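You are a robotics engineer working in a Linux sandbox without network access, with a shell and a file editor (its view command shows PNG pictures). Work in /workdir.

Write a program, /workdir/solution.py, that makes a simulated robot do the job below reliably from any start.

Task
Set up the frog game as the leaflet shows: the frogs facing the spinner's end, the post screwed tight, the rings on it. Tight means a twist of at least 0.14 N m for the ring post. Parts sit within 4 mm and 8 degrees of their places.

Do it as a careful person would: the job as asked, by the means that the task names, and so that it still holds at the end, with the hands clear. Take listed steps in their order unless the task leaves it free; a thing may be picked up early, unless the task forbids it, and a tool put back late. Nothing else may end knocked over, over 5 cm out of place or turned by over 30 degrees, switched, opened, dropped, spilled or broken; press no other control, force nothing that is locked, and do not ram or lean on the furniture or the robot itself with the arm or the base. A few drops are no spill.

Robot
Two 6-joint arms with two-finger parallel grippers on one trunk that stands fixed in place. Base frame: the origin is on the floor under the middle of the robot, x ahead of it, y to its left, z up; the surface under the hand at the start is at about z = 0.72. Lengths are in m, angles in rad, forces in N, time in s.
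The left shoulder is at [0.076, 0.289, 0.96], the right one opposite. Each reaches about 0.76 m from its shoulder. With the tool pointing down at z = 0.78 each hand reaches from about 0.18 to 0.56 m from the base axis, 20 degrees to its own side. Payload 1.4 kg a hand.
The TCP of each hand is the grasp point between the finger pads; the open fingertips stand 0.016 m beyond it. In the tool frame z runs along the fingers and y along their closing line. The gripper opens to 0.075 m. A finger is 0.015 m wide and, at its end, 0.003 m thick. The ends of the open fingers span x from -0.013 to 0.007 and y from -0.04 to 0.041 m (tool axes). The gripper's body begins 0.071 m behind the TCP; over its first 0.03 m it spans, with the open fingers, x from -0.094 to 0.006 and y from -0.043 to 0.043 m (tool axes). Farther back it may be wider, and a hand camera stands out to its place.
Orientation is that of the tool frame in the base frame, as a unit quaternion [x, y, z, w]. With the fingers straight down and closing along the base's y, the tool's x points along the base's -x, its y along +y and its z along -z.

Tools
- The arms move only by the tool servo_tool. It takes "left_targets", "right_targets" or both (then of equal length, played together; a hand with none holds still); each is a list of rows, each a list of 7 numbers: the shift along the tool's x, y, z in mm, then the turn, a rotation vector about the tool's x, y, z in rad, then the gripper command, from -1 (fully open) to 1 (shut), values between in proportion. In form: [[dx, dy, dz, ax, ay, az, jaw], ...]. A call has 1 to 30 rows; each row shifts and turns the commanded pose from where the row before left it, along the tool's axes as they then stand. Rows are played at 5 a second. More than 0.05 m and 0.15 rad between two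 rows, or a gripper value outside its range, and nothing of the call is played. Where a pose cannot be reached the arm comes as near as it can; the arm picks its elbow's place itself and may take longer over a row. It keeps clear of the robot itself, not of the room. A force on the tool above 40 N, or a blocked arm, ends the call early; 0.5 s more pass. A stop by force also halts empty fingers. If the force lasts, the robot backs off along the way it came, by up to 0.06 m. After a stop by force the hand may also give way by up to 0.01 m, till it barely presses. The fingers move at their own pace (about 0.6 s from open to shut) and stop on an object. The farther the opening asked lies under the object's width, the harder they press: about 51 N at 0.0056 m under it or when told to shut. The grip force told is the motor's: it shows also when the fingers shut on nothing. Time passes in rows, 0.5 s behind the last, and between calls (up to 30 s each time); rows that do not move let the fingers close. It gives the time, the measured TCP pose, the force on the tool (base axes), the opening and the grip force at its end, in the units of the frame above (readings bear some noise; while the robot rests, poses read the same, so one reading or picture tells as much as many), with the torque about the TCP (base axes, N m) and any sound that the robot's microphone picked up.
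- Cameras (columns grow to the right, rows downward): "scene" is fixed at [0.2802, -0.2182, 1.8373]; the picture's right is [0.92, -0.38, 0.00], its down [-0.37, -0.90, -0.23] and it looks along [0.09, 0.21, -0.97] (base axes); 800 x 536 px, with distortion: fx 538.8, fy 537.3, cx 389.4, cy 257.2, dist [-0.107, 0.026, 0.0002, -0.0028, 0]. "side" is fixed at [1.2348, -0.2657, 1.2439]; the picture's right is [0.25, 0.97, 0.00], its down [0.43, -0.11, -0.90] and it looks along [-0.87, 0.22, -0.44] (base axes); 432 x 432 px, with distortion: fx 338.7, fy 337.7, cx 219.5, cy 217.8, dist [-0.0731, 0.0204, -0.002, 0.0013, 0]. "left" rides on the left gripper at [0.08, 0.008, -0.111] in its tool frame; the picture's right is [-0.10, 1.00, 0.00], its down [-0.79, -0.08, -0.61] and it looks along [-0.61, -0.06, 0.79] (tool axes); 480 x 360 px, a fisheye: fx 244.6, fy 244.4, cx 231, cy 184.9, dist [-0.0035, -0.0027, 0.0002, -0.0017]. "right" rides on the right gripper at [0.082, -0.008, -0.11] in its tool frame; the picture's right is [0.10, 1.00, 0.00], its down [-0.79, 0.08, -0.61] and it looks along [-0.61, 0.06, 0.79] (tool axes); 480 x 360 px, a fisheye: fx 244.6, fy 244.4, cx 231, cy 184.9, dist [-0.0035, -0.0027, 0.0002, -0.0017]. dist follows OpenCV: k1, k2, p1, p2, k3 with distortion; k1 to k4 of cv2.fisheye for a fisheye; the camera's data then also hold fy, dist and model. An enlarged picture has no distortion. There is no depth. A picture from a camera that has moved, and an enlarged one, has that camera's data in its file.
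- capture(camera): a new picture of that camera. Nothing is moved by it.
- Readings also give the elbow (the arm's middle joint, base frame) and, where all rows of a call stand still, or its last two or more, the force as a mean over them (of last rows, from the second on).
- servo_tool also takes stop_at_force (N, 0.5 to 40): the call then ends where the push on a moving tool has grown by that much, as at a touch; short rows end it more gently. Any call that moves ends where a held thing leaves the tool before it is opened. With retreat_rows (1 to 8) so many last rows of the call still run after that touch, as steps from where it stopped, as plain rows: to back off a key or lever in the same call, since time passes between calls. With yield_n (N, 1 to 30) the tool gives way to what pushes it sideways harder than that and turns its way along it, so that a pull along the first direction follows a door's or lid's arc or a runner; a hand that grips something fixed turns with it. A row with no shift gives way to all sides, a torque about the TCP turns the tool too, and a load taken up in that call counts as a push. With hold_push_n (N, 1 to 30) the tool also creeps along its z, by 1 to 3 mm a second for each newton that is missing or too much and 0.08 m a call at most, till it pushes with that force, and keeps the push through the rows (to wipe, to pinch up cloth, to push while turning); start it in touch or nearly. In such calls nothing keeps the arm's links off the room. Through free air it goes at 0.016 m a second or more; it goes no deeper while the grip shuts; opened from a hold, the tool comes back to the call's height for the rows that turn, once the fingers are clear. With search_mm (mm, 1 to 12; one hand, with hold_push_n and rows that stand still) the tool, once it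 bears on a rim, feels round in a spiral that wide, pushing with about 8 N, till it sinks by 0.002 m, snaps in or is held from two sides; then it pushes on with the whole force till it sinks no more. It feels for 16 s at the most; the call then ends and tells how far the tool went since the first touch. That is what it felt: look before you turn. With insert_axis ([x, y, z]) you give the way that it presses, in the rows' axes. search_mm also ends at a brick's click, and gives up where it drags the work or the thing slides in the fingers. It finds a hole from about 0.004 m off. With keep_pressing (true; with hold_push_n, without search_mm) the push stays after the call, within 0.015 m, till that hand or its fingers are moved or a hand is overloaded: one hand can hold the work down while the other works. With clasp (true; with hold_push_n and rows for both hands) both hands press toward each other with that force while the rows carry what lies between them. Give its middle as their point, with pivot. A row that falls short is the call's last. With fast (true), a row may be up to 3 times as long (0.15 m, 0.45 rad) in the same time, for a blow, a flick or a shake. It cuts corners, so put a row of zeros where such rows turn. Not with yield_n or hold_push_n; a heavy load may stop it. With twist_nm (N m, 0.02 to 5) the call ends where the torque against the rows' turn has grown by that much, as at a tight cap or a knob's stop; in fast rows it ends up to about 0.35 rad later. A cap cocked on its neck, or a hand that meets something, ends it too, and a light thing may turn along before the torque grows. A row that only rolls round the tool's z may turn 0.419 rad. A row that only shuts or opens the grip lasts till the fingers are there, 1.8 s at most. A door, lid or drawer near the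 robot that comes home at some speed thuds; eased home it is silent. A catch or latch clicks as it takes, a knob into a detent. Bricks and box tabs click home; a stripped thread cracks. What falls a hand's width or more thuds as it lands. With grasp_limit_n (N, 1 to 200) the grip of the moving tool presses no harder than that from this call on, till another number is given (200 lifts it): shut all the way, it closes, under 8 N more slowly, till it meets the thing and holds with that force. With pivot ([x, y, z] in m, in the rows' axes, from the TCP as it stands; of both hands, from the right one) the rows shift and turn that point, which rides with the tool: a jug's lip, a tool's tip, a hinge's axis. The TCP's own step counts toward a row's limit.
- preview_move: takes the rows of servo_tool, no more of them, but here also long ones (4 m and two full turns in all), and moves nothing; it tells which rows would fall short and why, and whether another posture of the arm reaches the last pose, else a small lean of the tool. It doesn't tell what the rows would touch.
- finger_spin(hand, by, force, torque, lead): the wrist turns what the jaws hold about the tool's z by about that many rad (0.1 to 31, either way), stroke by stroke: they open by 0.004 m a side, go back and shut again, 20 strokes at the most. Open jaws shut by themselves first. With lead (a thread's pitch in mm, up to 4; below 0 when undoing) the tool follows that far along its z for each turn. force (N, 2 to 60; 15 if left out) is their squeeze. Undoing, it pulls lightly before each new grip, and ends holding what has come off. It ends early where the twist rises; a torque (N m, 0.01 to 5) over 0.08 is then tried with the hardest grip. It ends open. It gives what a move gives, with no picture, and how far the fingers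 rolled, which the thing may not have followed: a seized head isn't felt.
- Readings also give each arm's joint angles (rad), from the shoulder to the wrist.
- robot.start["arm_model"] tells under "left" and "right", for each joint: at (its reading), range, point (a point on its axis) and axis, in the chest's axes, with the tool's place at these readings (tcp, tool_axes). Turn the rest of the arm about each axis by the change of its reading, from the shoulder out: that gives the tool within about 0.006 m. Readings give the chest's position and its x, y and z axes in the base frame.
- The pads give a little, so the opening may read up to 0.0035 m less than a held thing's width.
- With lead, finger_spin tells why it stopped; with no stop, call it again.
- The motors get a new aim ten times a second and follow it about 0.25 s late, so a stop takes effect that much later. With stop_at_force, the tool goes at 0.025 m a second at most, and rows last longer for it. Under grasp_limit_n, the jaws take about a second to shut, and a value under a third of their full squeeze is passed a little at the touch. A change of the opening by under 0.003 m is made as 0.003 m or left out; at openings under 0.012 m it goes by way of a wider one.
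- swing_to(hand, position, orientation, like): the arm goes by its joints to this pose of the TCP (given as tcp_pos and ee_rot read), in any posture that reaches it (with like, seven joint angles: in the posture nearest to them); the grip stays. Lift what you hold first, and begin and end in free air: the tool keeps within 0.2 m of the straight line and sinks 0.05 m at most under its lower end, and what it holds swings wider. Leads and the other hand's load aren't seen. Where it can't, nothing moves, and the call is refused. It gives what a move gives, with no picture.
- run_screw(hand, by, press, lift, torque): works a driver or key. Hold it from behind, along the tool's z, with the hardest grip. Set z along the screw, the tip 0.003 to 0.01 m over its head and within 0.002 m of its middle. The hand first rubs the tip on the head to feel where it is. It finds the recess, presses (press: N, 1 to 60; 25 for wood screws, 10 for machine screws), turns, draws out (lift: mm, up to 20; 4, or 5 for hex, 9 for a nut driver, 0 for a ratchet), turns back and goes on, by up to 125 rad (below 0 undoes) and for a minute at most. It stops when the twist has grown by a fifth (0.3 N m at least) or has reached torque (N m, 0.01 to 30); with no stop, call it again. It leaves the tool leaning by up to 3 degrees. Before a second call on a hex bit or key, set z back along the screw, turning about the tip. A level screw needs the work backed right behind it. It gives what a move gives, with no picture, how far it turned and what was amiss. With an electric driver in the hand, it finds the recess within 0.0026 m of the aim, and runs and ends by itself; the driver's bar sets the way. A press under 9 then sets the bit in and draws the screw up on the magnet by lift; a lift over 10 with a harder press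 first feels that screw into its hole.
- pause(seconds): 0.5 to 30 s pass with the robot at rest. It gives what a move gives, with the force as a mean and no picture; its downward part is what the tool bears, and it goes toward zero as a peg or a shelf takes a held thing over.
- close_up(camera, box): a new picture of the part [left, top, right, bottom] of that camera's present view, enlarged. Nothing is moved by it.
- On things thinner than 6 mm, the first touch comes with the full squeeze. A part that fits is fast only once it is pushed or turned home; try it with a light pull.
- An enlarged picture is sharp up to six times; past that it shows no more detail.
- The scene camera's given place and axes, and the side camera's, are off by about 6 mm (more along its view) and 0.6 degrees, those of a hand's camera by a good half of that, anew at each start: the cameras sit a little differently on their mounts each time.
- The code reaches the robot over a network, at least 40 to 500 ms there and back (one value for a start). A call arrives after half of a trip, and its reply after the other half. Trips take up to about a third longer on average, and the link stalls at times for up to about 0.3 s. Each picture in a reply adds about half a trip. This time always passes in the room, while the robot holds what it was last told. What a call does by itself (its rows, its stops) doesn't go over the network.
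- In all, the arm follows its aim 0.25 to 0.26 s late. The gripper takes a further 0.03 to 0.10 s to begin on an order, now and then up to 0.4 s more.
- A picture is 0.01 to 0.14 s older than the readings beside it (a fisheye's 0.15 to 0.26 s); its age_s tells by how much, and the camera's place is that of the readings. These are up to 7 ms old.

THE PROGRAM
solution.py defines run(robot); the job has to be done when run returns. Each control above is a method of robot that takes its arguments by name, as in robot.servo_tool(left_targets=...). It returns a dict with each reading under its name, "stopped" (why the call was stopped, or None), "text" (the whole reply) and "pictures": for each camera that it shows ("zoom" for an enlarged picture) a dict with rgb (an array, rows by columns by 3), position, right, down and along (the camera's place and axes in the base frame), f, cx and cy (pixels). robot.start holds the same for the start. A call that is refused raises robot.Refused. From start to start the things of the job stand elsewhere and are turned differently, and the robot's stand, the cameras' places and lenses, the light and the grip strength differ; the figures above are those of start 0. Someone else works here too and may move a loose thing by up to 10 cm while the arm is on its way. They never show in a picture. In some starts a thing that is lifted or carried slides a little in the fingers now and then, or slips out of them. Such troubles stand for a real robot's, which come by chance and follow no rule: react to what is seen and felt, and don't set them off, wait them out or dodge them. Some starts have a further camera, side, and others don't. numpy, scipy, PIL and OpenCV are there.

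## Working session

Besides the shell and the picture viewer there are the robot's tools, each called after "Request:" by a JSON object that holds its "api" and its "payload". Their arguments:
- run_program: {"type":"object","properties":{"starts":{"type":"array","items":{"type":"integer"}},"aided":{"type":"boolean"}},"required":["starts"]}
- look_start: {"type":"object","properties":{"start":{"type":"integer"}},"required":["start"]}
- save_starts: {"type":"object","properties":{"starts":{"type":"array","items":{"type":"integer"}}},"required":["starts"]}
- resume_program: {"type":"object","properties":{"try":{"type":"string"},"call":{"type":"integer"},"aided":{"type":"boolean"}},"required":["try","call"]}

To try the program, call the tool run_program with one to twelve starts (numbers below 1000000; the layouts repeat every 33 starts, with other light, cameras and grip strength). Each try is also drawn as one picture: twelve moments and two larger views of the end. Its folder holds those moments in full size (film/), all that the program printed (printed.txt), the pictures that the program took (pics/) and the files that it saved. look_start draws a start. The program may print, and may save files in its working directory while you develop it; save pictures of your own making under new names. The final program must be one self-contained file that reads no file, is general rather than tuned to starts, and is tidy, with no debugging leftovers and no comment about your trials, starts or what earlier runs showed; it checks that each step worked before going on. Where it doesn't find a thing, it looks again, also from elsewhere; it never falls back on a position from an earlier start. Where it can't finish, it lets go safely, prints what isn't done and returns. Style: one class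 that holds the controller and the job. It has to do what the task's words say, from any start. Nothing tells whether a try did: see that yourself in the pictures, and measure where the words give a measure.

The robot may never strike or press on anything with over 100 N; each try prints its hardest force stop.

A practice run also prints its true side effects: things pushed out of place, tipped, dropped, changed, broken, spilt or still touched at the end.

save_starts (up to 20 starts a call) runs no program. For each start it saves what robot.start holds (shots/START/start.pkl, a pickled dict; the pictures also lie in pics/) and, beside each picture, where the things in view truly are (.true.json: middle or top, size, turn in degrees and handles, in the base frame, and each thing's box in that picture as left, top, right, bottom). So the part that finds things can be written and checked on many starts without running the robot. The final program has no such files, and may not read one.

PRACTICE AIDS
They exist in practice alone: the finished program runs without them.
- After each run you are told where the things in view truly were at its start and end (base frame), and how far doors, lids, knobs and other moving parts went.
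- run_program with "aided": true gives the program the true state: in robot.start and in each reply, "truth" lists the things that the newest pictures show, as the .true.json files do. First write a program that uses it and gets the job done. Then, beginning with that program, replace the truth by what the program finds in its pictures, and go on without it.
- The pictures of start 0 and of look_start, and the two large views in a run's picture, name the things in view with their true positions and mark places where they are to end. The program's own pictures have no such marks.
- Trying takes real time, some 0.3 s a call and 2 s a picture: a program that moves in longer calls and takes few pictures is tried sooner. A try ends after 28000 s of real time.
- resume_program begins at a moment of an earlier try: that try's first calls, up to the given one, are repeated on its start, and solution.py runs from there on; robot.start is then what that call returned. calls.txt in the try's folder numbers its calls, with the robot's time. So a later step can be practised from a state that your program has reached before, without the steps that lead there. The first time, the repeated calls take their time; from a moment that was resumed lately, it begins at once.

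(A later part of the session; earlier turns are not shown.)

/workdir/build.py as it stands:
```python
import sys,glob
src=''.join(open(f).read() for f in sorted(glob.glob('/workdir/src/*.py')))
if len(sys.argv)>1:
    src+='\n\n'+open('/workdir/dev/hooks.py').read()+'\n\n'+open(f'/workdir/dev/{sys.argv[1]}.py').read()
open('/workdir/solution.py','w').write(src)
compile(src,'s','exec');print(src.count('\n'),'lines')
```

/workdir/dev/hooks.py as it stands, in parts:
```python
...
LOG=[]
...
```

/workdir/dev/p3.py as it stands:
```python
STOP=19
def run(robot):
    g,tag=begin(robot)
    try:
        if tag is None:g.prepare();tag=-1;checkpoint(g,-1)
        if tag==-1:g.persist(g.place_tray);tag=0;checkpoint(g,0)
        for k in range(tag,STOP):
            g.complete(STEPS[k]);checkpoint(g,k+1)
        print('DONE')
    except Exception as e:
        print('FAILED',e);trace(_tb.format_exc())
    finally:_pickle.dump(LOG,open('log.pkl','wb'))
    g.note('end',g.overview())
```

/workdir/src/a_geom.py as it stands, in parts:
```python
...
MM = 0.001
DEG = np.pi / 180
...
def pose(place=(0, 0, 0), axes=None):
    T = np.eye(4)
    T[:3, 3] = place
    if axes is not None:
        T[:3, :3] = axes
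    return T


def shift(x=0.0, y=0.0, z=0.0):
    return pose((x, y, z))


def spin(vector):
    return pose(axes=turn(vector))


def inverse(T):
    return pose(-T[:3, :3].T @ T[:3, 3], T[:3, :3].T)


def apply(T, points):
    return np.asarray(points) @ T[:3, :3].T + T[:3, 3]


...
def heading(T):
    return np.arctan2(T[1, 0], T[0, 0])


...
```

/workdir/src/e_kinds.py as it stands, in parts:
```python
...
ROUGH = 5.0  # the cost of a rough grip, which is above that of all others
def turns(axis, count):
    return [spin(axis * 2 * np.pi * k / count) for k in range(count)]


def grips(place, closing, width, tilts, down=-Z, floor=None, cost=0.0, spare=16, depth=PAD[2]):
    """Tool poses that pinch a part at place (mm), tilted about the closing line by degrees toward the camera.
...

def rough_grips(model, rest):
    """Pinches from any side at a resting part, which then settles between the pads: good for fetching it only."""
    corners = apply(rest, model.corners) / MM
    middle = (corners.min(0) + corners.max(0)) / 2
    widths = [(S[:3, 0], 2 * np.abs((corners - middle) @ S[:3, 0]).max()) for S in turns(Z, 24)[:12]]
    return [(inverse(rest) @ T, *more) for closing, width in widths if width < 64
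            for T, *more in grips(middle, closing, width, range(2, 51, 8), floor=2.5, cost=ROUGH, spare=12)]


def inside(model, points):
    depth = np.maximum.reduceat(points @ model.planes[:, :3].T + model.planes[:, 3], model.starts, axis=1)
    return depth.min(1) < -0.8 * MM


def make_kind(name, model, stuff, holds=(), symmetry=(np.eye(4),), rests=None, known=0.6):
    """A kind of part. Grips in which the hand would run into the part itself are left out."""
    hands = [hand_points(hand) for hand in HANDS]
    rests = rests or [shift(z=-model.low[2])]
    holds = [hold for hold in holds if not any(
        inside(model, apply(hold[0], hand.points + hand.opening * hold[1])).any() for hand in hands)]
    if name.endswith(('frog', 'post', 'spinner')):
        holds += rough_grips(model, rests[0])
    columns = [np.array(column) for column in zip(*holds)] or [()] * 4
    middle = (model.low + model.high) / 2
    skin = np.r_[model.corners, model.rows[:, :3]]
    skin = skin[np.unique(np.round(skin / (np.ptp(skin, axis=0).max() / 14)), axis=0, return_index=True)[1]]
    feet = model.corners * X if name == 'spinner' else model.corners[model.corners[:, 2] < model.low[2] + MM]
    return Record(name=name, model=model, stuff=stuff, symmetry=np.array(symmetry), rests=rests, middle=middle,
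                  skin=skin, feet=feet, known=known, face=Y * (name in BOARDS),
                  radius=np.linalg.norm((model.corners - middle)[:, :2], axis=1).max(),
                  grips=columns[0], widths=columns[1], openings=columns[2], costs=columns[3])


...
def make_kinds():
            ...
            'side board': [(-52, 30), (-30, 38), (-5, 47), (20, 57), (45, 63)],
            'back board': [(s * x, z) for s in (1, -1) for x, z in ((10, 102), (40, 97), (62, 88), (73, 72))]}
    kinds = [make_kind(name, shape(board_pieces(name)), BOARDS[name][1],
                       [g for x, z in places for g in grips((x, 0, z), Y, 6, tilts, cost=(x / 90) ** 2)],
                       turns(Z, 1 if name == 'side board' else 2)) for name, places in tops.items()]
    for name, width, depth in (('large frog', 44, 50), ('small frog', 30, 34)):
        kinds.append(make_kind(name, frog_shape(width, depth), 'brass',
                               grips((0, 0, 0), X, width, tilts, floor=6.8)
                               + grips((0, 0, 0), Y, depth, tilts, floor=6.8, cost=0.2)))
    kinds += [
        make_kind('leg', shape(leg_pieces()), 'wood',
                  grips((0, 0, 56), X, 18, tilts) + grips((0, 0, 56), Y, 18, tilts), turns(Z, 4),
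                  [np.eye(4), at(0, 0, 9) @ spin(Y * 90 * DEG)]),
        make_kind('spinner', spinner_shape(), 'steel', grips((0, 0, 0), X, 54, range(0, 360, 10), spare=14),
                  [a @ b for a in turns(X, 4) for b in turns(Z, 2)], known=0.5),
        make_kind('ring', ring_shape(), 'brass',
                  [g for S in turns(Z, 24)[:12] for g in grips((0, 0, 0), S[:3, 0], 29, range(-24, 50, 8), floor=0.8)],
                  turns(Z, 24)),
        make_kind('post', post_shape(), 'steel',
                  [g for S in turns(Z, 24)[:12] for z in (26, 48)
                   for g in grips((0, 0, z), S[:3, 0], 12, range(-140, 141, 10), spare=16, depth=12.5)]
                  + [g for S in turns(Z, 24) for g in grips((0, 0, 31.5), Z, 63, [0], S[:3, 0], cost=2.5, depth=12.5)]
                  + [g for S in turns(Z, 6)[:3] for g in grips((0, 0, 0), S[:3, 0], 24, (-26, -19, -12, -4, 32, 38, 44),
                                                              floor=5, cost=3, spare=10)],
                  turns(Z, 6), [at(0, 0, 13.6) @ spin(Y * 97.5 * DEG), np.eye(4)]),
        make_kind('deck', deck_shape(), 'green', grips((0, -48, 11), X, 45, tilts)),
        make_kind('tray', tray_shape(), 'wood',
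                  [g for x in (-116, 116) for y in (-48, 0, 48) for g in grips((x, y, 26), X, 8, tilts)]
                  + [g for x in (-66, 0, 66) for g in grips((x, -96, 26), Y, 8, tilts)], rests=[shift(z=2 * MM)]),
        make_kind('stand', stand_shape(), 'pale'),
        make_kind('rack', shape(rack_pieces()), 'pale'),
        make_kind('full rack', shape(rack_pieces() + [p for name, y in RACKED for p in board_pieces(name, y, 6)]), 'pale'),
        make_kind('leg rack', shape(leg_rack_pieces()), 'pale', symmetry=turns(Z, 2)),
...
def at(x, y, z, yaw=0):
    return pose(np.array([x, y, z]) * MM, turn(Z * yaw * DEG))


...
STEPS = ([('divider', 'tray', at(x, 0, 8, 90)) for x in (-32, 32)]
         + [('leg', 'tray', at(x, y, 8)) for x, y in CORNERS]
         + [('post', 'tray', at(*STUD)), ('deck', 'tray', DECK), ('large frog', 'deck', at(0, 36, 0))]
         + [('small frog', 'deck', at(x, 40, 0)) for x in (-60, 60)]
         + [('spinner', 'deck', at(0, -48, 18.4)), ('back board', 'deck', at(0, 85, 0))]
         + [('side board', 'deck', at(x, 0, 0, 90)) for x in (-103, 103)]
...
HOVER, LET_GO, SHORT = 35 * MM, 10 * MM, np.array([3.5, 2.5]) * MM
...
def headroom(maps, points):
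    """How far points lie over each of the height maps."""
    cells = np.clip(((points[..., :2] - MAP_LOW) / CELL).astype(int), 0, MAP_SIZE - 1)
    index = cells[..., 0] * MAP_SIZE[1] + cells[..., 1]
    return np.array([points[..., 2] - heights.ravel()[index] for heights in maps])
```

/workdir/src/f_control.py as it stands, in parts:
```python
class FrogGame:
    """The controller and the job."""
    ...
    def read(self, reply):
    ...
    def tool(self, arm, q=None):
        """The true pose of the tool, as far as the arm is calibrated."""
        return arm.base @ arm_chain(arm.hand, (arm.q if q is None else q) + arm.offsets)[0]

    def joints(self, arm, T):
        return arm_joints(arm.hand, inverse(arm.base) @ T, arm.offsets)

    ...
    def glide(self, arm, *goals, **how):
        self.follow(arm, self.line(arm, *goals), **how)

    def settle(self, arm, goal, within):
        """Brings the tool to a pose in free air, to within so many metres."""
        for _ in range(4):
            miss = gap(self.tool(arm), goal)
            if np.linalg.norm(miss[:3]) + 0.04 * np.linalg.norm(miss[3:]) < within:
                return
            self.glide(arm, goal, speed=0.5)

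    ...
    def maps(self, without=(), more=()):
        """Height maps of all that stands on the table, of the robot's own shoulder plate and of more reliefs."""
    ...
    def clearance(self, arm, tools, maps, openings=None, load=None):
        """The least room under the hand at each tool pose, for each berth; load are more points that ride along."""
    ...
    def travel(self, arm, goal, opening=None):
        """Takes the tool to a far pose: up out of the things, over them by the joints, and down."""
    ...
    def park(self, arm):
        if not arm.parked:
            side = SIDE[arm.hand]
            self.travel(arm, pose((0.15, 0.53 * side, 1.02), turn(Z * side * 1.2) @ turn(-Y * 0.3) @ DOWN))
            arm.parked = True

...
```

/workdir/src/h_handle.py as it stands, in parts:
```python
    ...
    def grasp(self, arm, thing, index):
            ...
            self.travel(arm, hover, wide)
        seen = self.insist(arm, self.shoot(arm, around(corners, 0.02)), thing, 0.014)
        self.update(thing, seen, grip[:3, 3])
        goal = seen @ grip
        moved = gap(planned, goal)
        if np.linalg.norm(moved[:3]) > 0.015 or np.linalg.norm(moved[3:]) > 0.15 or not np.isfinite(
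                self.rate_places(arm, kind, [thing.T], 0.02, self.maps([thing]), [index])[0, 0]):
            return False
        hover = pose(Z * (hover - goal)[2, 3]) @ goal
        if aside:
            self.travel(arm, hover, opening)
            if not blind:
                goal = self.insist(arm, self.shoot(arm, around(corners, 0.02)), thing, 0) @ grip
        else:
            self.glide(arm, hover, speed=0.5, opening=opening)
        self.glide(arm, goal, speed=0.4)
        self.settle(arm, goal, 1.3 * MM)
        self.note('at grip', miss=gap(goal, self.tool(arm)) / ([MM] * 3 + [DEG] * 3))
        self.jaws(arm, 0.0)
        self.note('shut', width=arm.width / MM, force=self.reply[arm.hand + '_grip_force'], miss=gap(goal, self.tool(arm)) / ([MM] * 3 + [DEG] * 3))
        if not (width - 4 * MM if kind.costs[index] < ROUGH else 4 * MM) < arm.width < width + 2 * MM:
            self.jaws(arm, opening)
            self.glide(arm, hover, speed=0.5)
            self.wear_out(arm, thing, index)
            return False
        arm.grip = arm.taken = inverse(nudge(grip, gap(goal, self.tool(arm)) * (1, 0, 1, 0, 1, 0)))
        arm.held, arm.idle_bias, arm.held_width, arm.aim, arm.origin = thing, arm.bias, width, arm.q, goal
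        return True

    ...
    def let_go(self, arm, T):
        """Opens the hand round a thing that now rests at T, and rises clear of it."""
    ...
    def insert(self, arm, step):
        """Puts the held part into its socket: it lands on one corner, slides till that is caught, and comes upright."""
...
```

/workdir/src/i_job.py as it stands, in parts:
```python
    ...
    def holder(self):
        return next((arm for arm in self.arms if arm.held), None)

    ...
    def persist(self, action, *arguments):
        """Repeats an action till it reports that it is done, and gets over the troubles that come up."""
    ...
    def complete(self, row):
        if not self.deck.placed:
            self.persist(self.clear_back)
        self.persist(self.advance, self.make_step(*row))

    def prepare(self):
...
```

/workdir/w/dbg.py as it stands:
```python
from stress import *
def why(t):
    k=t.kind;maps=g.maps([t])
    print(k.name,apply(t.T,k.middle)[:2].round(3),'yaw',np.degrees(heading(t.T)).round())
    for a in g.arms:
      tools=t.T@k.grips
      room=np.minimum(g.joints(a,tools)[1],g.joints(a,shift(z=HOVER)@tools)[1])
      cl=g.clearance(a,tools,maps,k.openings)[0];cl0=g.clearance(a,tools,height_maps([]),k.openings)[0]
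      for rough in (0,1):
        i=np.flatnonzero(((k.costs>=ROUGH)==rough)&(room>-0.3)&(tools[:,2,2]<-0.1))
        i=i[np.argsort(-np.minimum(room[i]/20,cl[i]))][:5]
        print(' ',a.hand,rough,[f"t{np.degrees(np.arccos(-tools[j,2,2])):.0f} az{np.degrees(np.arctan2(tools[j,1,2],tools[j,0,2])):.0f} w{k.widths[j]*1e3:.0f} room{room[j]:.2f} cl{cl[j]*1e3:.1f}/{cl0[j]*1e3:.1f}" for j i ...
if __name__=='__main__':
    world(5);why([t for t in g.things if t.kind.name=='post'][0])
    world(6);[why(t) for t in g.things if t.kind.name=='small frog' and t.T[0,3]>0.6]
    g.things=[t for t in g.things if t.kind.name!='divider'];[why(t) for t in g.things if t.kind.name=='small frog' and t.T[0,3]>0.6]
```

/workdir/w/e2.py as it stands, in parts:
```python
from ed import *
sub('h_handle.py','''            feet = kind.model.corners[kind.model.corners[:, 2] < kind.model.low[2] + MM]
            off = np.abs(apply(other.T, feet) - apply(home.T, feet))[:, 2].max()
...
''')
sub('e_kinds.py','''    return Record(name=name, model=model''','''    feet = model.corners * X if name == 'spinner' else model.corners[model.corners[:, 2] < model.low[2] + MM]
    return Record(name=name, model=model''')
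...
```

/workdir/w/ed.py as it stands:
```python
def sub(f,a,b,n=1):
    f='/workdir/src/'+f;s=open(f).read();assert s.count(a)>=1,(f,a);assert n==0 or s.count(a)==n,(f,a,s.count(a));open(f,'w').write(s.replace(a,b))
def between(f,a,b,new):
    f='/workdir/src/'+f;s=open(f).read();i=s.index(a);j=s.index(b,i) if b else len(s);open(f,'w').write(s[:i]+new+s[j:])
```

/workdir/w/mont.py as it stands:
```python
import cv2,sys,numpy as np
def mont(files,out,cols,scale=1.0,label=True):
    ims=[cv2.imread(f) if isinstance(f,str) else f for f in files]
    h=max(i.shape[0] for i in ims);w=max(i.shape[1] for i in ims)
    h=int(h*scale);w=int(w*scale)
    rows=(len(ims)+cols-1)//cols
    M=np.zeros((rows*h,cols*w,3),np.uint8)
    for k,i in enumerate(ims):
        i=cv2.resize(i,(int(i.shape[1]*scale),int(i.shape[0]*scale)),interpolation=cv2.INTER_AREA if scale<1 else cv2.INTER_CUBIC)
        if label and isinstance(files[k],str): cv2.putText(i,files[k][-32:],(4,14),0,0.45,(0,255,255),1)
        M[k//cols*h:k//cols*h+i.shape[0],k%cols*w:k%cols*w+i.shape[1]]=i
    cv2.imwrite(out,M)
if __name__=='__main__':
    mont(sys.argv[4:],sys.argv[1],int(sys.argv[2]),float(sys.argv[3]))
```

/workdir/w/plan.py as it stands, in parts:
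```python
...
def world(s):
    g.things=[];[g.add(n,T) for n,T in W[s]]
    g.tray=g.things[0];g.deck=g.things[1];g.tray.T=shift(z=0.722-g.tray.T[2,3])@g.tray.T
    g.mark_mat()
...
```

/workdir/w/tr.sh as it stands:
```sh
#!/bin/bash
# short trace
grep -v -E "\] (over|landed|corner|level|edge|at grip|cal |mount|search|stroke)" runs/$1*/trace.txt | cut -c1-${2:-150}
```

```bash
cd /workdir && cp -r src old/src_039pre && python3 - <<'E'
import sys;sys.path.insert(0,'w')
from ed import *
between('e_kinds.py','def rough_grips','def inside','''def rough_grips(model, rest, floors):
    """Pinches from any side at a resting part, which then settles between the pads: good for fetching it only."""
    corners = apply(rest, model.corners) / MM
    middle = (corners.min(0) + corners.max(0)) / 2
    widths = [(S[:3, 0], 2 * np.abs((corners - middle) @ S[:3, 0]).max()) for S in turns(Z, 24)[:12]]
    return [(inverse(rest) @ T, *more) for closing, width in widths if width < 64 for k, floor in enumerate(floors)
            for T, *more in grips(middle, closing, width, (2, 10, 18, 26, *range(32, 61, 4)), floor=floor,
                                  cost=ROUGH + k, spare=12)]


''')
sub('e_kinds.py','''rests=None, known=0.6):''','''rests=None, known=0.6, floors=()):''')
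sub('e_kinds.py','''    if name.endswith(('frog', 'post', 'spinner')):
        holds += rough_grips(model, rests[0])
''','''    holds += rough_grips(model, rests[0], floors)
''')
sub('e_kinds.py','''depth, tilts, floor=6.8, cost=0.2)))''','''depth, tilts, floor=6.8, cost=0.2), floors=(6.8, 12 + width / 5)))''')
sub('e_kinds.py','''known=0.5),''','''known=0.5, floors=[3]),''')
sub('e_kinds.py','''                  + [g for S in turns(Z, 24) for g in grips((0, 0, 31.5), Z, 63''','''                  + [g for S in turns(Z, 24)[:12]
                     for g in grips((0, 0, 22), S[:3, 0], 12, range(-60, 61, 5), cost=ROUGH, spare=10, depth=13.5)]
                  + [g for S in turns(Z, 24) for g in grips((0, 0, 31.5), Z, 63''')
sub('e_kinds.py','''[at(0, 0, 13.6) @ spin(Y * 97.5 * DEG), np.eye(4)]),''','''[at(0, 0, 13.6) @ spin(Y * 97.5 * DEG), np.eye(4)], floors=[2.5]),''')
sub('e_kinds.py','''29, range(-24, 50, 8), floor=0.8)]''','''29, (*range(-24, 33, 8), 38, 43, 47, 50),
                                                              floor=0.8)]''')
E
python3 build.py p3 && (OMP_NUM_THREADS=1 python3 w/full.py real "[5,6,7,9]" -v & OMP_NUM_THREADS=1 python3 w/stress.py "range(40)" > w/stress.txt; wait; grep -c inf w/stress.txt; grep inf w/stress.txt)
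```

```text
2254 lines
5 BAD 33s [513. 158.] DRAGl50 [-34.   8.] -10 di:l2/34 di:l2/42 le:l1/26 le:l1/26 le:l1/10 le:l1/2 po:[L [ 623. -210.]] de:l1/18 la:r5/26>l1/26 sm:r5/18>l2/26 sm:r3/42 sp:r6/10>l2/40 ba:r4/58 si:l3/50 si:r2/34 ri:r1/8 ri:r1/8 ri:r1/0
6 ok 37s [509.   2.] DRAGr20 [-8. -7.] -4 RESCUE small frog di:r2/26 di:r2/34 le:l2/34 le:r3/50 le:l2/26 le:l1/2 po:r9/8>r5/48>r1/0 de:l1/26 la:r2/42 sm:l2/42 sm:r5/18 sp:r2/20 ba:r4/66 si:r3/50 si:r1/26 ri:r1/8 ri:r2/43 ri:r2/43
7 ok 49s [517. 152.] DRAGl50 [-27.   2.] -11 di:l3/50 di:r3/50 le:l1/26 le:l2/34 le:l1/2 le:l1/2 po:r11/3>l8/48>l3/0 de:l1/18 la:l1/26 sm:l4/34 sm:r5/6>l2/18 sp:r10/26R>l2/10 ba:r4/58 si:l4/58 si:r2/34 ri:r1/8 ri:r1/8 ri:r1/0 ri:r1/0
9 ok 37s [450.   5.] RESCUE large frog di:r1/26 di:r1/18 le:l1/14 le:r2/42 le:l1/18 le:l1/2 po:r9/8>r6/48>r1/0 de:l1/18 la:l2/26 sm:r6/2>r2/34 sm:r2/18 sp:r2/20 ba:r3/58 si:r2/34 si:r1/18 ri:r1/8 ri:r2/16 ri:r2/16
5
0 [515.  37.] ['post inf [672. -41.]']
8 [464. 163.] ['ring inf [660. -43.]']
26 [491.  31.] ['post inf [665. -40.]']
28 [551. 145.] ['ring inf [ 709. -249.]']
30 [449.  65.] ['ring inf [ 630. -274.]']
```

```bash
cd /workdir && cat > w/dbg3.py <<'E'
from dbg import *
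world(5);t=[t for t in g.things if t.kind.name=='post'][0];why(t)
g.things=[t for t in g.things if t.kind.name!='divider'];why(t)
k=t.kind;a=g.arms[1];maps=g.maps([t]);tools=t.T@k.grips
room=np.minimum(g.joints(a,tools)[1],g.joints(a,shift(z=HOVER)@tools)[1])
cl=g.clearance(a,tools,maps,k.openings)[0]
for j in np.argsort(-np.minimum(room/20,cl))[:6]:
    pts=apply(tools[j],a.body.points+a.body.opening*k.openings[j]);h=headroom(maps,pts)[0]-a.body.margin
    print(j,k.costs[j],room[j].round(2),(cl[j]*1e3).round(1),(a.body.points[np.argmin(h)]*1e3).round(),(pts[np.argmin(h)]*1e3).round(),tools[j,2,:3].round(2))
print([(t.kind.name,(t.T[:2,3]*1e3).round(),np.degrees(heading(t.T)).round()) for t in g.things])
E
OMP_NUM_THREADS=1 python3 w/dbg3.py; cat w/top.py
```

```text
post [ 0.623 -0.21 ] yaw -39.0
  left 0 ['t76 az-18 w12 room-0.28 cl-85.5/-42.3', 't69 az-31 w12 room-0.29 cl-92.3/-44.0', 't72 az-24 w12 room-0.14 cl-96.3/-45.5', 't58 az-39 w12 room-0.25 cl-98.9/-17.6', 't69 az-31 w12 room-0.08 cl-99.1/-46.8']
  left 1 ['t73 az-33 w12 room-0.23 cl-97.3/-56.5', 't68 az-39 w12 room-0.28 cl-98.9/-42.5', 't72 az-39 w12 room-0.19 cl-105.1/-56.3', 't80 az-29 w12 room-0.26 cl-106.9/-65.3', 't78 az-34 w12 room-0.18 cl-107.4/-69.4']
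  right 0 ['t47 az-3 w12 room0.50 cl-2.1/-2.1', 't23 az1 w12 room0.26 cl-2.4/-0.3', 't30 az58 w12 room0.13 cl-2.5/-2.5', 't31 az38 w12 room0.29 cl-3.1/-3.1', 't48 az30 w12 room0.44 cl-3.8/-3.8']
  right 1 ['t60 az3 w12 room0.57 cl-1.7/-1.7', 't63 az-2 w12 room0.58 cl-8.7/-8.7', 't18 az-54 w39 room-0.26 cl-13.9/4.2', 't71 az9 w12 room0.41 cl-14.4/-14.4', 't73 az5 w12 room0.33 cl-18.6/-18.6']
post [ 0.623 -0.21 ] yaw -39.0
  left 0 ['t76 az-18 w12 room-0.28 cl-85.5/-42.3', 't69 az-31 w12 room-0.29 cl-92.3/-44.0', 't72 az-24 w12 room-0.14 cl-96.3/-45.5', 't58 az-39 w12 room-0.25 cl-98.9/-17.6', 't69 az-31 w12 room-0.08 cl-99.1/-46.8']
  left 1 ['t73 az-33 w12 room-0.23 cl-97.3/-56.5', 't68 az-39 w12 room-0.28 cl-98.9/-42.5', 't72 az-39 w12 room-0.19 cl-105.1/-56.3', 't80 az-29 w12 room-0.26 cl-106.9/-65.3', 't78 az-34 w12 room-0.18 cl-107.4/-69.4']
  right 0 ['t47 az-3 w12 room0.50 cl-2.1/-2.1', 't23 az1 w12 room0.26 cl-2.4/-0.3', 't30 az58 w12 room0.13 cl-2.5/-2.5', 't31 az38 w12 room0.29 cl-3.1/-3.1', 't48 az30 w12 room0.44 cl-3.8/-3.8']
  right 1 ['t60 az3 w12 room0.57 cl-1.7/-1.7', 't63 az-2 w12 room0.58 cl-8.7/-8.7', 't18 az-54 w39 room-0.26 cl-13.9/4.2', 't71 az9 w12 room0.41 cl-14.4/-14.4', 't73 az5 w12 room0.33 cl-18.6/-18.6']
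1308 5.0 0.57 -1.7 [ 6. -3. 16.] [ 625. -220.  718.] [-0.51  0.7  -0.5 ]
401 0.0 0.5 -2.1 [ 6. -3. 16.] [ 618. -222.  718.] [-0.54  0.5  -0.68]
545 0.0 0.26 -2.4 [  78.   -3. -107.] [ 506. -154.  815.] [-0.29  0.26 -0.92]
447 0.0 0.13 -2.5 [-6. -3. 16.] [ 608. -214.  717.] [ 0.02  0.5  -0.87]
448 0.0 0.29 -3.1 [ 6. -3. 16.] [ 599. -207.  717.] [-0.13  0.5  -0.86]
307 0.0 0.44 -3.8 [ 6. -3. 16.] [ 619. -218.  716.] [-0.25  0.7  -0.67]
[('tray', array([513., 158.]), np.float64(-90.0)), ('deck', array([570., 446.]), np.float64(-93.0)), ('rack', array([584., -73.]), np.float64(5.0)), ('side board', array([584., -73.]), np.float64(5.0)), ('side board', array([ 588., -111.]), np.float64(5.0)), ('back board', array([ 591., -149.]), np.float64(5.0)), ('leg rack', array([391., 431.]), np.float64(-83.0)), ('leg', array([382., 508.]), np.float64(-83.0)), ('leg', array([388., 457.]), np.float64(-83.0)), ('leg', array([394., 405.]), np.float64(-83.0)), ('leg', array([400., 353.]), np.float64(-83.0)), ('ring', array([351., -10.]), np.float64(-0.0)), ('ring', array([405., -97.]), np.float64(-4.0)), ('large frog', array([ 439., -190.]), np.float64(140.0)), ('small frog', array([ 351., -305.]), np.float64(121.0)), ('small frog', array([ 415., -295.]), np.float64(-145.0)), ('ring', array([ 362., -221.]), np.float64(0.0)), ('spinner', array([ 525., -264.]), np.float64(117.0)), ('post', array([ 647., -230.]), np.float64(-39.0))]
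from plan import *
def top(path=None):
    im=np.full((450,1000,3),230,np.uint8)
    def px(p):return (int((0.55-p[1])*900),int((0.72-p[0])*900))
    cv2.fillConvexPoly(im,cv2.convexHull(np.array([px((np.array(ij)+.5)*CELL+MAP_LOW) for ij in np.argwhere(g.mat)[::7]],np.int32)),(255,255,255))
    for t in g.things:
        c={'wood':(60,120,180),'pale':(150,200,220),'green':(0,140,0),'blue':(255,0,0),'red':(0,0,255),'yellow':(0,200,255),'brass':(0,130,160),'steel':(90,90,90)}[t.kind.stuff]
        for h in t.kind.model.hulls:cv2.polylines(im,[cv2.convexHull(np.array([px(p) for p in apply(t.T,h)],np.int32))],True,c,1)
    return im
if __name__=='__main__':
    ims=[]
    for s in eval(sys.argv[1]):
        world(s);im=top();cv2.putText(im,str(s),(10,30),0,1,(0,0,0));ims.append(im[:,50:])
    if len(ims)%2:ims.append(ims[0]*0)
    cv2.imwrite('/tmp/m.png',np.vstack([np.hstack(ims[i:i+2]) for i in range(0,len(ims),2)]))
```

```bash
cd /workdir && python3 - <<'E'
import sys;sys.path.insert(0,'w')
from ed import *
between('e_kinds.py',"                  [g for S in turns(Z, 24)[:12] for z in (26, 48)","                  + [g for S in turns(Z, 24) for g in grips((0, 0, 31.5)",'''                  [g for S in turns(Z, 24)[:12]
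                   for z, cost, spare, depth in ((26, 0, 16, 12.5), (48, 0, 16, 12.5), (22, ROUGH, 10, 13.5))
                   for g in grips((0, 0, z), S[:3, 0], 12, range(-140, 141, 10), cost=cost, spare=spare, depth=depth)]
''')
E
python3 build.py p3 && (OMP_NUM_THREADS=1 python3 w/full.py real "[5,2]" -v & OMP_NUM_THREADS=1 python3 w/stress.py "range(80)" > w/stress.txt; wait; grep -c inf w/stress.txt; grep inf w/stress.txt)
```

```text
2253 lines
5 BAD 31s [513. 158.] DRAGl50 [-34.   8.] -10 di:l2/34 di:l2/42 le:l1/26 le:l1/26 le:l1/10 le:l1/2 po:[L [ 623. -210.]] de:l1/18 la:r5/26>l1/26 sm:r5/18>l2/26 sm:r3/42 sp:r6/10>l2/40 ba:r4/58 si:l3/50 si:r2/34 ri:r1/8 ri:r1/8 ri:r1/0
2 ok 37s [515.  89.] DRAGl30 [-29.  -5.] 2 di:r2/42 di:r2/42 le:l1/26 le:l2/42 le:l1/18 le:l1/2 po:r9/3>r6/48>r1/0 de:l1/18 sm:r6/26>l2/34 sp:l3/20 ba:r5/74 si:r4/58 si:r2/34 ri:r1/8 ri:r1/8 ri:r1/8 ri:r2/8
11
0 [515.  37.] ['post inf [672. -41.]']
8 [464. 163.] ['ring inf [660. -43.]']
26 [491.  31.] ['post inf [665. -40.]']
28 [551. 145.] ['ring inf [ 709. -249.]']
30 [449.  65.] ['ring inf [ 630. -274.]']
45 [505.  82.] ['spinner inf [ 702. -243.]']
53 [412. 116.] ['small frog inf [ 604. -144.]']
56 [530.  -7.] ['ring inf [ 698. -240.]']
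58 [461. 144.] ['ring inf [657. -26.]']
70 [473. 117.] ['ring inf [665. -60.]']
72 [548.  -9.] ['spinner 6.1 [ 630. -475.]', 'ring inf [ 690. -114.]']
```

```bash
cd /workdir && OMP_NUM_THREADS=1 python3 w/dbg3.py | tail -8 | head -7; sed -n '/make_kind(.post/,/floors=.2.5/p' src/e_kinds.py
```

```text
  right 1 ['t63 az-2 w12 room0.58 cl-8.7/-8.7', 't45 az43 w12 room-0.23 cl0.1/0.1', 't18 az-54 w39 room-0.26 cl-13.9/4.2', 't73 az5 w12 room0.33 cl-18.6/-18.6', 't62 az35 w12 room-0.04 cl-20.6/-20.6']
537 0.0 0.5 -2.1 [ 6. -3. 16.] [ 618. -222.  718.] [-0.54  0.5  -0.68]
715 0.0 0.26 -2.4 [  78.   -3. -107.] [ 506. -154.  815.] [-0.29  0.26 -0.92]
583 0.0 0.13 -2.5 [-6. -3. 16.] [ 608. -214.  717.] [ 0.02  0.5  -0.87]
584 0.0 0.29 -3.1 [ 6. -3. 16.] [ 599. -207.  717.] [-0.13  0.5  -0.86]
409 0.0 0.44 -3.8 [ 6. -3. 16.] [ 619. -218.  716.] [-0.25  0.7  -0.67]
585 0.0 0.4 -3.9 [ 6. -3. 16.] [ 599. -207.  716.] [-0.28  0.5  -0.82]
        make_kind('post', post_shape(), 'steel',
                  [g for S in turns(Z, 24)[:12]
                   for z, cost, spare, depth in ((26, 0, 16, 12.5), (48, 0, 16, 12.5), (22, ROUGH, 10, 13.5))
                   for g in grips((0, 0, z), S[:3, 0], 12, range(-140, 141, 10), cost=cost, spare=spare, depth=depth)]
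                  + [g for S in turns(Z, 24) for g in grips((0, 0, 31.5), Z, 63, [0], S[:3, 0], cost=2.5, depth=12.5)]
                  + [g for S in turns(Z, 6)[:3] for g in grips((0, 0, 0), S[:3, 0], 24, (-26, -19, -12, -4, 32, 38, 44),
                                                              floor=5, cost=3, spare=10)],
                  turns(Z, 6), [at(0, 0, 13.6) @ spin(Y * 97.5 * DEG), np.eye(4)], floors=[2.5]),
```

```bash
cd /workdir && python3 - <<'E'
import sys;sys.path.insert(0,'w')
from ed import *
sub('e_kinds.py','(22, ROUGH, 10, 13.5))','(26, ROUGH, 9, 14.3))')
sub('h_handle.py','''        hover = pose(Z * (hover - goal)[2, 3]) @ goal
''','''        hover, rough = pose(Z * (hover - goal)[2, 3]) @ goal, kind.costs[index] >= ROUGH
''')
sub('h_handle.py','''        self.glide(arm, goal, speed=0.4)
        self.settle(arm, goal, 1.3 * MM)
''','''        self.glide(arm, shift(z=-1.5 * MM * rough) @ goal, speed=0.4, free=not rough)
        self.settle(arm, goal, (3 if rough else 1.3) * MM)
''')
sub('h_handle.py','''if not (width - 4 * MM if kind.costs[index] < ROUGH else 4 * MM) < arm.width''','''if not (4 * MM if rough else width - 4 * MM) < arm.width''')
E
python3 build.py p3 && (OMP_NUM_THREADS=1 python3 w/full.py real "[5,6]" -v & OMP_NUM_THREADS=1 python3 w/full.py real "[7,4]" -v ; wait)
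```

```text
2253 lines
5 ok 42s [513. 158.] DRAGl50 [-34.   8.] -10 di:l2/34 di:l2/42 le:l1/26 le:l1/26 le:l1/10 le:l1/2 po:r18/35R>l8/48>l3/0 de:l1/18 la:r5/26>l1/26 sm:r5/18>l2/26 sm:r3/42 sp:r6/10>l2/40 ba:r4/58 si:l3/50 si:r2/34 ri:r1/8 ri:r1/8 ri:r1/0
7 ok 49s [517. 152.] DRAGl50 [-27.   2.] -11 di:l3/50 di:r3/50 le:l1/26 le:l2/34 le:l1/2 le:l1/2 po:r11/3>l8/48>l3/0 de:l1/18 la:l1/26 sm:l4/34 sm:r5/6>l2/18 sp:r10/26R>l2/10 ba:r4/58 si:l4/58 si:r2/34 ri:r1/8 ri:r1/8 ri:r1/0 ri:r1/0
6 ok 36s [509.   2.] DRAGr20 [-8. -7.] -4 RESCUE small frog di:r2/26 di:r2/34 le:l2/34 le:r3/50 le:l2/26 le:l1/2 po:r9/8>r5/48>r1/0 de:l1/26 la:r2/42 sm:l2/42 sm:r5/18 sp:r2/20 ba:r4/66 si:r3/50 si:r1/26 ri:r1/8 ri:r2/43 ri:r2/43
4 ok 40s [493.  97.] DRAGl30 [-23. -19.] 1 di:r2/34 di:r2/34 le:l1/18 le:l2/42 le:l1/18 le:l1/2 po:r9/8>r5/48>r1/0 de:l1/18 la:r3/42 sm:r6/2>l3/42 sm:r7/34 sp:r2/30 ba:r4/74 si:r3/58 si:r2/34 ri:r1/8 ri:r1/8 ri:r1/8 ri:r1/16
```

```bash
cd /workdir && cat >> src/i_job.py <<'E'

    def put_back(self, arm):
        """Returns the held thing to where it was taken from."""
        self.travel(arm, shift(z=0.04) @ arm.origin)
        self.glide(arm, arm.origin, speed=0.3, free=False)
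        self.let_go(arm, self.tool(arm) @ arm.grip)

    def retire(self):
        """Frees the hands and takes them clear; gives whether they are."""
        if self.holder():
            self.put_back(self.holder())
        for arm in self.arms:
            self.park(arm)
        return True

    def run(self):
        left = list(STEPS)
        try:
            self.prepare()
            self.persist(self.place_tray)
            while left:
                self.complete(left[0])
                del left[0]
        except (RuntimeError, self.robot.Refused) as trouble:
            print(f'Stopped, as {trouble}. Not done:', ', '.join(name for name, _, _ in left))
        try:
            self.persist(self.retire)
        except (RuntimeError, self.robot.Refused) as trouble:
            print(f'The hands are not clear, as {trouble}.')


def run(robot):
    FrogGame(robot).run()
E
python3 - <<'E'
import re
s=open('/workdir/dev/p3.py').read()
s=s.replace("""    finally:_pickle.dump(LOG,open('log.pkl','wb'))
""","""    finally:_pickle.dump(LOG,open('log.pkl','wb'))
    g.persist(g.retire)
""")
open('/workdir/dev/p3.py','w').write(s)
E
python3 build.py p3
```

```text
2287 lines
```

Request:
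{"api": "run_program", "payload": {"starts": [2]}}

```text
start 2: the program ran to its end; ended at 1079 s after 538 calls; force stops 0; side effects: none; picture: runs/039_start2/film.png
truly, at the start (base frame, m): green game deck middle [0.556, 0.415, 0.76], turned -95.0 degrees; blue lane divider middle [0.637, -0.052, 0.748], turned 1.0 degrees; red side board middle [0.639, -0.128, 0.763], turned 1.0 degrees; blue lane divider middle [0.638, -0.09, 0.748], turned 1.0 degrees; red side board middle [0.639, -0.166, 0.763], turned 1.0 degrees; yellow back board middle [0.64, -0.204, 0.783], turned 1.0 degrees; game leg middle [0.393, 0.411, 0.77], turned -105.0 degrees; game leg middle [0.379, 0.361, 0.77], turned -105.0 degrees; game leg middle [0.366, 0.311, 0.77], turned -105.0 degrees; game leg middle [0.352, 0.26, 0.77], turned -105.0 degrees; large brass frog middle [0.506, -0.147, 0.749], turned -78.0 degrees; small brass frog middle [0.32, 0.114, 0.742], turned 3.0 degrees; small brass frog middle [0.586, -0.335, 0.742], turned -114.0 degrees; paddle spinner middle [0.415, -0.1, 0.73], turned -135.0 degrees; brass throwing ring middle [0.473, -0.321, 0.724], turned -88.0 degrees; brass throwing ring middle [0.393, -0.247, 0.724], turned 172.0 degrees
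truly, at the end (base frame, m): green game deck middle [0.468, 0.086, 0.823], turned -87.0 degrees; blue lane divider middle [0.469, 0.053, 0.752], turned 3.0 degrees; red side board middle [0.558, -0.224, 0.763], turned 77.0 degrees; blue lane divider middle [0.466, 0.117, 0.752], turned 3.0 degrees; red side board middle [0.594, -0.236, 0.763], turned 77.0 degrees; yellow back board middle [0.629, -0.253, 0.783], turned 77.0 degrees; game leg middle [0.381, 0.184, 0.775], turned 93.0 degrees; game leg middle [0.556, -0.014, 0.775], turned -177.0 degrees; game leg middle [0.547, 0.192, 0.775], turned -87.0 degrees; game leg middle [0.39, -0.021, 0.775], turned -177.0 degrees; large brass frog middle [0.504, 0.087, 0.842], turned -88.0 degrees; small brass frog middle [0.505, 0.148, 0.835], turned -87.0 degrees; small brass frog middle [0.511, 0.028, 0.835], turned -88.0 degrees; paddle spinner middle [0.42, 0.085, 0.832], turned -87.0 degrees; brass throwing ring middle [0.473, -0.321, 0.724], turned -88.0 degrees; brass throwing ring middle [0.393, -0.247, 0.724], turned 172.0 degrees
FAILED the back board is not seen where it was
```

```bash
cd /workdir; w/tr.sh 039 | grep -E "TROUBLE|plan|drag|pull|watch|checkpoint" | cut -c1-170 | head -90; tail -40 runs/039*/trace.txt | cut -c1-170
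```

```text
== checkpoint -1 call 38 cpu 56
[38 102s] pull hand=left point=[  0. -96.  26.] way=[-34.64 -20.     0.  ] cost=0.94
[46 126s] drag pull=[-3.57 -2.26  0.  ] gone=3.58 off=[ 1.12 -3.78 -2.04 -0.3  -0.14 -0.12]
[47 127s] drag pull=[-4.16 -2.73  0.  ] gone=3.91 off=[ 1.7  -3.8  -1.84 -0.15 -0.19 -0.15]
[48 128s] drag pull=[-4.36 -2.99  0.  ] gone=7.05 off=[ 3.08 -6.56 -1.47 -0.16 -0.6   0.03]
[49 130s] drag pull=[-4.41 -3.12  0.  ] gone=11.4 off=[  4.62 -10.26  -1.62  -0.27  -0.44   0.5 ]
[50 131s] drag pull=[-4.21 -3.23  0.  ] gone=17.13 off=[  6.06 -15.65  -2.09  -0.39  -0.43   0.97]
[51 132s] drag pull=[-4.2  -3.43  0.  ] gone=21.54 off=[  7.53 -19.36  -1.94  -0.28  -0.22   1.44]
[52 133s] drag pull=[-3.98 -3.42  0.  ] gone=27.8 off=[ 10.28 -24.53  -1.71  -0.24  -0.54   2.02]
[53 134s] drag pull=[-4.02 -3.58  0.  ] gone=32.07 off=[ 11.51 -28.3   -1.62  -0.17  -0.31   2.41]
[54 135s] drag pull=[-4.38 -3.84  0.  ] gone=34.33 off=[ 12.65 -29.99  -1.37  -0.11  -0.43   2.7 ]
[55 136s] drag pull=[-4.44 -3.89  0.  ] gone=38.79 off=[ 14.62 -33.83  -1.35  -0.19  -0.59   2.99]
[56 137s] drag pull=[-4.24 -3.78  0.  ] gone=43.41 off=[ 16.69 -37.86  -1.55  -0.29  -0.74   3.21]
[61 145s] dragged moved=[ 14.32 -34.35   0.     0.     0.     3.37]
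== checkpoint 0 call 61 cpu 67
[61 145s] plan small frog hand=right cost=6.39 rest=True tilt=18.0 rough=False
[78 188s] plan divider hand=right cost=2.32 rest=False tilt=42.0 rough=False
== checkpoint 1 call 99 cpu 76
[99 224s] plan divider hand=right cost=2.24 rest=False tilt=42.0 rough=False
== checkpoint 2 call 125 cpu 82
[125 270s] plan leg hand=left cost=1.49 rest=False tilt=18.0 rough=False
== checkpoint 3 call 145 cpu 86
[145 308s] plan leg hand=left cost=2.09 rest=False tilt=42.0 rough=False
== checkpoint 4 call 220 cpu 97
[220 430s] plan leg hand=left cost=1.03 rest=False tilt=18.0 rough=False
== checkpoint 5 call 243 cpu 100
[243 471s] plan leg hand=left cost=0.74 rest=False tilt=2.0 rough=False
== checkpoint 6 call 265 cpu 104
[265 512s] plan post hand=right cost=9.67 rest=True tilt=7.5 rough=False
[281 546s] plan post hand=right cost=5.76 rest=True tilt=47.5 rough=False
[297 581s] plan post hand=right cost=0.88 rest=False tilt=0.0 rough=False
== checkpoint 7 call 375 cpu 125
[375 755s] plan deck hand=left cost=1.41 rest=False tilt=18.0 rough=False
== checkpoint 8 call 397 cpu 137
[397 798s] plan large frog hand=right cost=3.27 rest=False tilt=34.0 rough=False
== checkpoint 9 call 426 cpu 145
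[426 851s] plan small frog hand=left cost=2.54 rest=False tilt=34.0 rough=False
== checkpoint 10 call 452 cpu 154
[452 903s] plan small frog hand=right cost=2.67 rest=False tilt=34.0 rough=False
== checkpoint 11 call 476 cpu 159
[476 947s] plan spinner hand=right cost=2.82 rest=False tilt=30.0 rough=False
== checkpoint 12 call 506 cpu 171
[506 1003s] plan back board hand=right cost=4.16 rest=False tilt=74.0 rough=False
[510 1014s] TROUBLE the back board is not seen where it was 
[513 1021s] plan back board hand=right cost=6.7 rest=False tilt=74.0 rough=False
[516 1030s] TROUBLE the right arm was stopped: out of reach 
[517 1032s] plan back board hand=right cost=7.95 rest=False tilt=74.0 rough=False
[521 1042s] TROUBLE the back board is not seen where it was 
[524 1048s] plan back board hand=right cost=7.28 rest=False tilt=74.0 rough=False
[528 1057s] TROUBLE the back board is not seen where it was 
[531 1063s] plan back board hand=right cost=7.39 rest=False tilt=74.0 rough=False
[535 1071s] TROUBLE the back board is not seen where it was 
    g.complete(STEPS[k]);checkpoint(g,k+1)
    self.pick_up(plan)
    if self.grasp(arm, plan.thing, plan.grip):
[519 1036s] locate back board sup=0.82 n=265 sh=0.95 off=[-0.06  3.76  5.88  2.19  0.62  0.19]
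[521 1042s] locate back board sup=0.20 n=60 sh=0.36 off=[-0.71  2.12  0.48 -0.58  0.43  0.81]
[521 1042s] TROUBLE the back board is not seen where it was 
[524 1048s] locate back board sup=0.88 n=247 sh=0.88 off=[-4.69  2.49  3.2   0.26  0.33  0.13]
[524 1048s] plan back board hand=right cost=7.28 rest=False tilt=74.0 rough=False
[526 1051s] locate back board sup=0.79 n=266 sh=0.95 off=[ 0.91  1.23  6.34 -0.01  0.53  0.27]
[528 1057s] locate back board sup=0.56 n=10 sh=0.18 off=[-1.15  1.11  1.01 -2.15 -1.19  4.07]
[528 1057s] TROUBLE the back board is not seen where it was 
[531 1063s] locate back board sup=0.87 n=248 sh=0.89 off=[-1.5  -0.8   4.33  0.06  0.51  0.15]
[531 1063s] plan back board hand=right cost=7.39 rest=False tilt=74.0 rough=False
[533 1066s] locate back board sup=0.78 n=267 sh=0.95 off=[-0.56  0.81  5.84  0.07  0.53  0.06]
[535 1071s] locate back board sup=0.42 n=27 sh=0.23 off=[ 0.59  1.58 -0.05 -1.82  0.79  2.92]
[535 1071s] TROUBLE the back board is not seen where it was 
Traceback (most recent call last):
  File "solution.py", line 2281, in run
    g.complete(STEPS[k]);checkpoint(g,k+1)
    ~~~~~~~~~~^^^^^^^^^^
  File "solution.py", line 2159, in complete
    self.persist(self.advance, self.make_step(*row))
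    ~~~~~~~~~~~~^^^^^^^^^^^^^^^^^^^^^^^^^^^^^^^^^^^^
  File "solution.py", line 2146, in persist
    if action(*arguments):
       ~~~~~~^^^^^^^^^^^^
  File "solution.py", line 2123, in advance
    self.take(step)
    ~~~~~~~~~^^^^^^
  File "solution.py", line 2061, in take
    self.pick_up(plan)
    ~~~~~~~~~~~~^^^^^^
  File "solution.py", line 2041, in pick_up
    if self.grasp(arm, plan.thing, plan.grip):
       ~~~~~~~~~~^^^^^^^^^^^^^^^^^^^^^^^^^^^^
  File "solution.py", line 1658, in grasp
    goal = self.insist(arm, self.shoot(arm, around(corners, 0.02)), thing, 0) @ grip
           ~~~~~~~~~~~^^^^^^^^^^^^^^^^^^^^^^^^^^^^^^^^^^^^^^^^^^^^^^^^^^^^^^^
  File "solution.py", line 1277, in insist
    raise RuntimeError(f'the {thing.kind.name} is not seen where it was')
RuntimeError: the back board is not seen where it was

[538 1079s] end 
```

View /workdir/runs/039_start2/film.png

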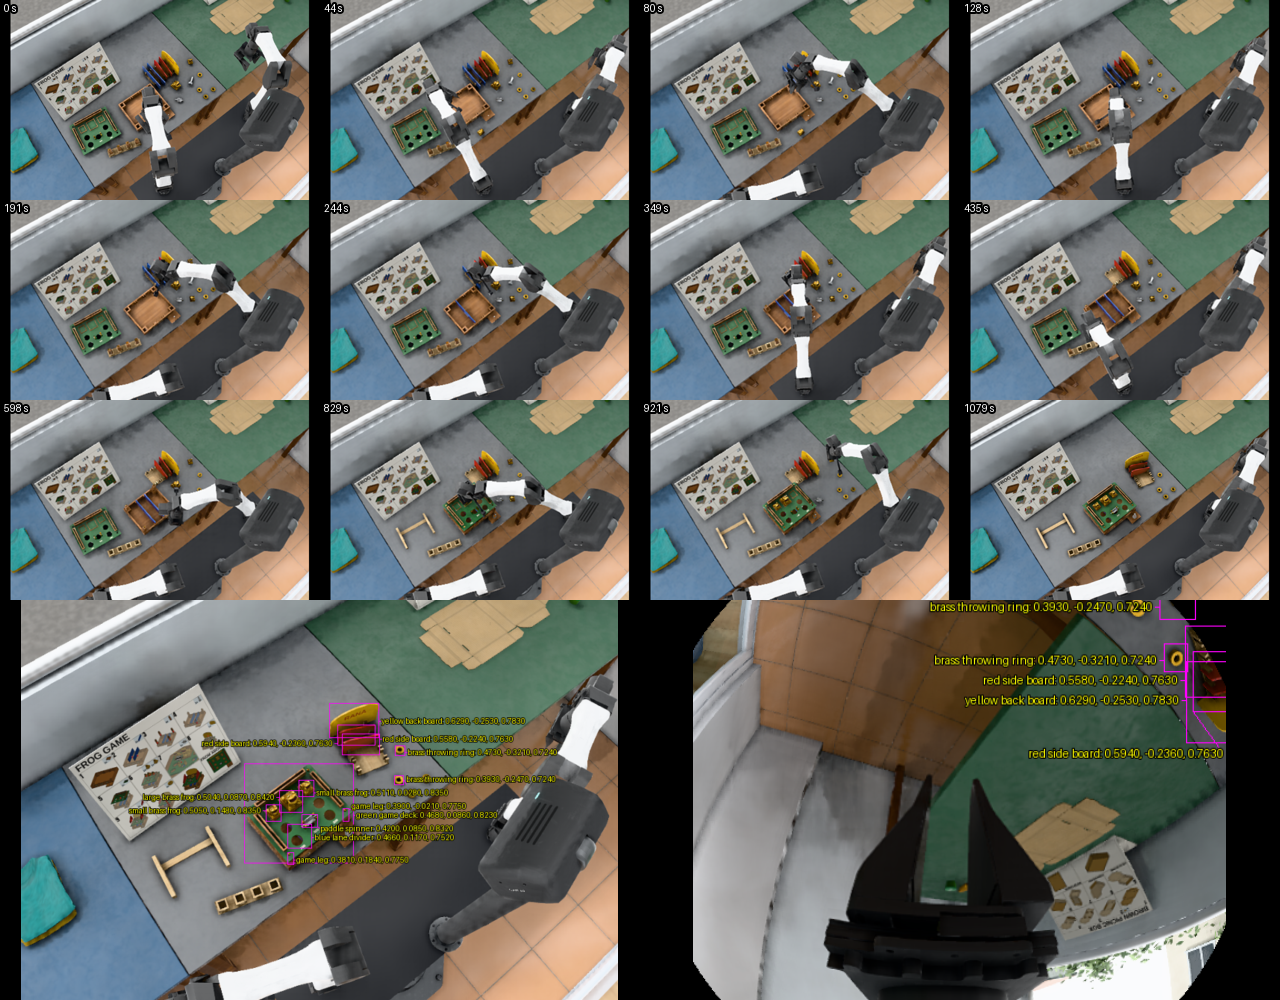

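```bash
cd /workdir && grep -E "^\[(50[6-9]|51[0-9]) " runs/039*/trace.txt | cut -c1-200; ls runs/039*/ | grep -E "v05.*jpg" | tr '\n' ' '; sed -n 505,520p runs/039*/calls.txt | cut -c1-200; cd runs/039*/; python3 ../../w/mont.py /tmp/m.png 4 0.55 v0508.jpg v0510.jpg v0513.jpg v0515.jpg v0519.jpg v0521.jpg v0524.jpg v0528.jpg
```

```text
[506 1003s] locate deck sup=0.76 n=478 sh=0.43 off=[-0.19  0.3   0.55 -0.55 -0.03 -0.02]
[506 1003s] inspect sup=0.96 n=161 sh=0.82 off=[-1.53  1.09  0.42 14.89 -0.19 -0.26]
[506 1003s]   other sup=0.96 n=163 sh=0.83 off=[-1.58  1.65  0.32 14.75 -0.21 -0.37] z=[1.17 1.58 0.48] astray=False
[506 1003s] plan back board hand=right cost=4.16 rest=False tilt=74.0 rough=False
[508 1010s] locate back board sup=0.90 n=283 sh=0.96 off=[-0.09 -3.73 -0.47 -1.12  0.09  0.46]
[510 1014s] locate back board sup=0.37 n=91 sh=0.51 off=[-1.21  1.42  1.37 -0.45  0.1   0.68]
[510 1014s] TROUBLE the back board is not seen where it was 
[513 1021s] locate back board sup=0.10 n=273 sh=1.00 off=[ 55.17 -17.79   0.08  -0.21  -0.4    9.2 ]
[513 1021s] spot back board sup=0.90 n=202 sh=0.94 at=[ 641.48 -259.36  720.  ]
[513 1021s] plan back board hand=right cost=6.7 rest=False tilt=74.0 rough=False
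[515 1025s] locate back board sup=0.75 n=271 sh=0.97 off=[-6.67  0.31  5.37  2.24  0.5  -0.06]
[516 1030s] TROUBLE the right arm was stopped: out of reach 
[517 1032s] plan back board hand=right cost=7.95 rest=False tilt=74.0 rough=False
[519 1036s] locate back board sup=0.82 n=265 sh=0.95 off=[-0.06  3.76  5.88  2.19  0.62  0.19]
v0500.jpg v0506.jpg v0508.jpg v0510.jpg v0513.jpg v0515.jpg v0519.jpg v0521.jpg v0524.jpg v0526.jpg v0528.jpg v0531.jpg v0533.jpg v0535.jpg v0538.jpg 505 1002.8 s servo_tool
506 1002.9 s close_up
507 1010.1 s servo_tool
508 1010.2 s close_up
509 1013.9 s servo_tool
510 1014.1 s close_up
511 1015.9 s pause
512 1020.7 s servo_tool
513 1020.8 s close_up
514 1025.3 s servo_tool
515 1025.5 s close_up
516 1030.0 s servo_tool
517 1031.7 s pause
518 1035.7 s servo_tool
519 1035.9 s close_up
520 1041.7 s servo_tool
```

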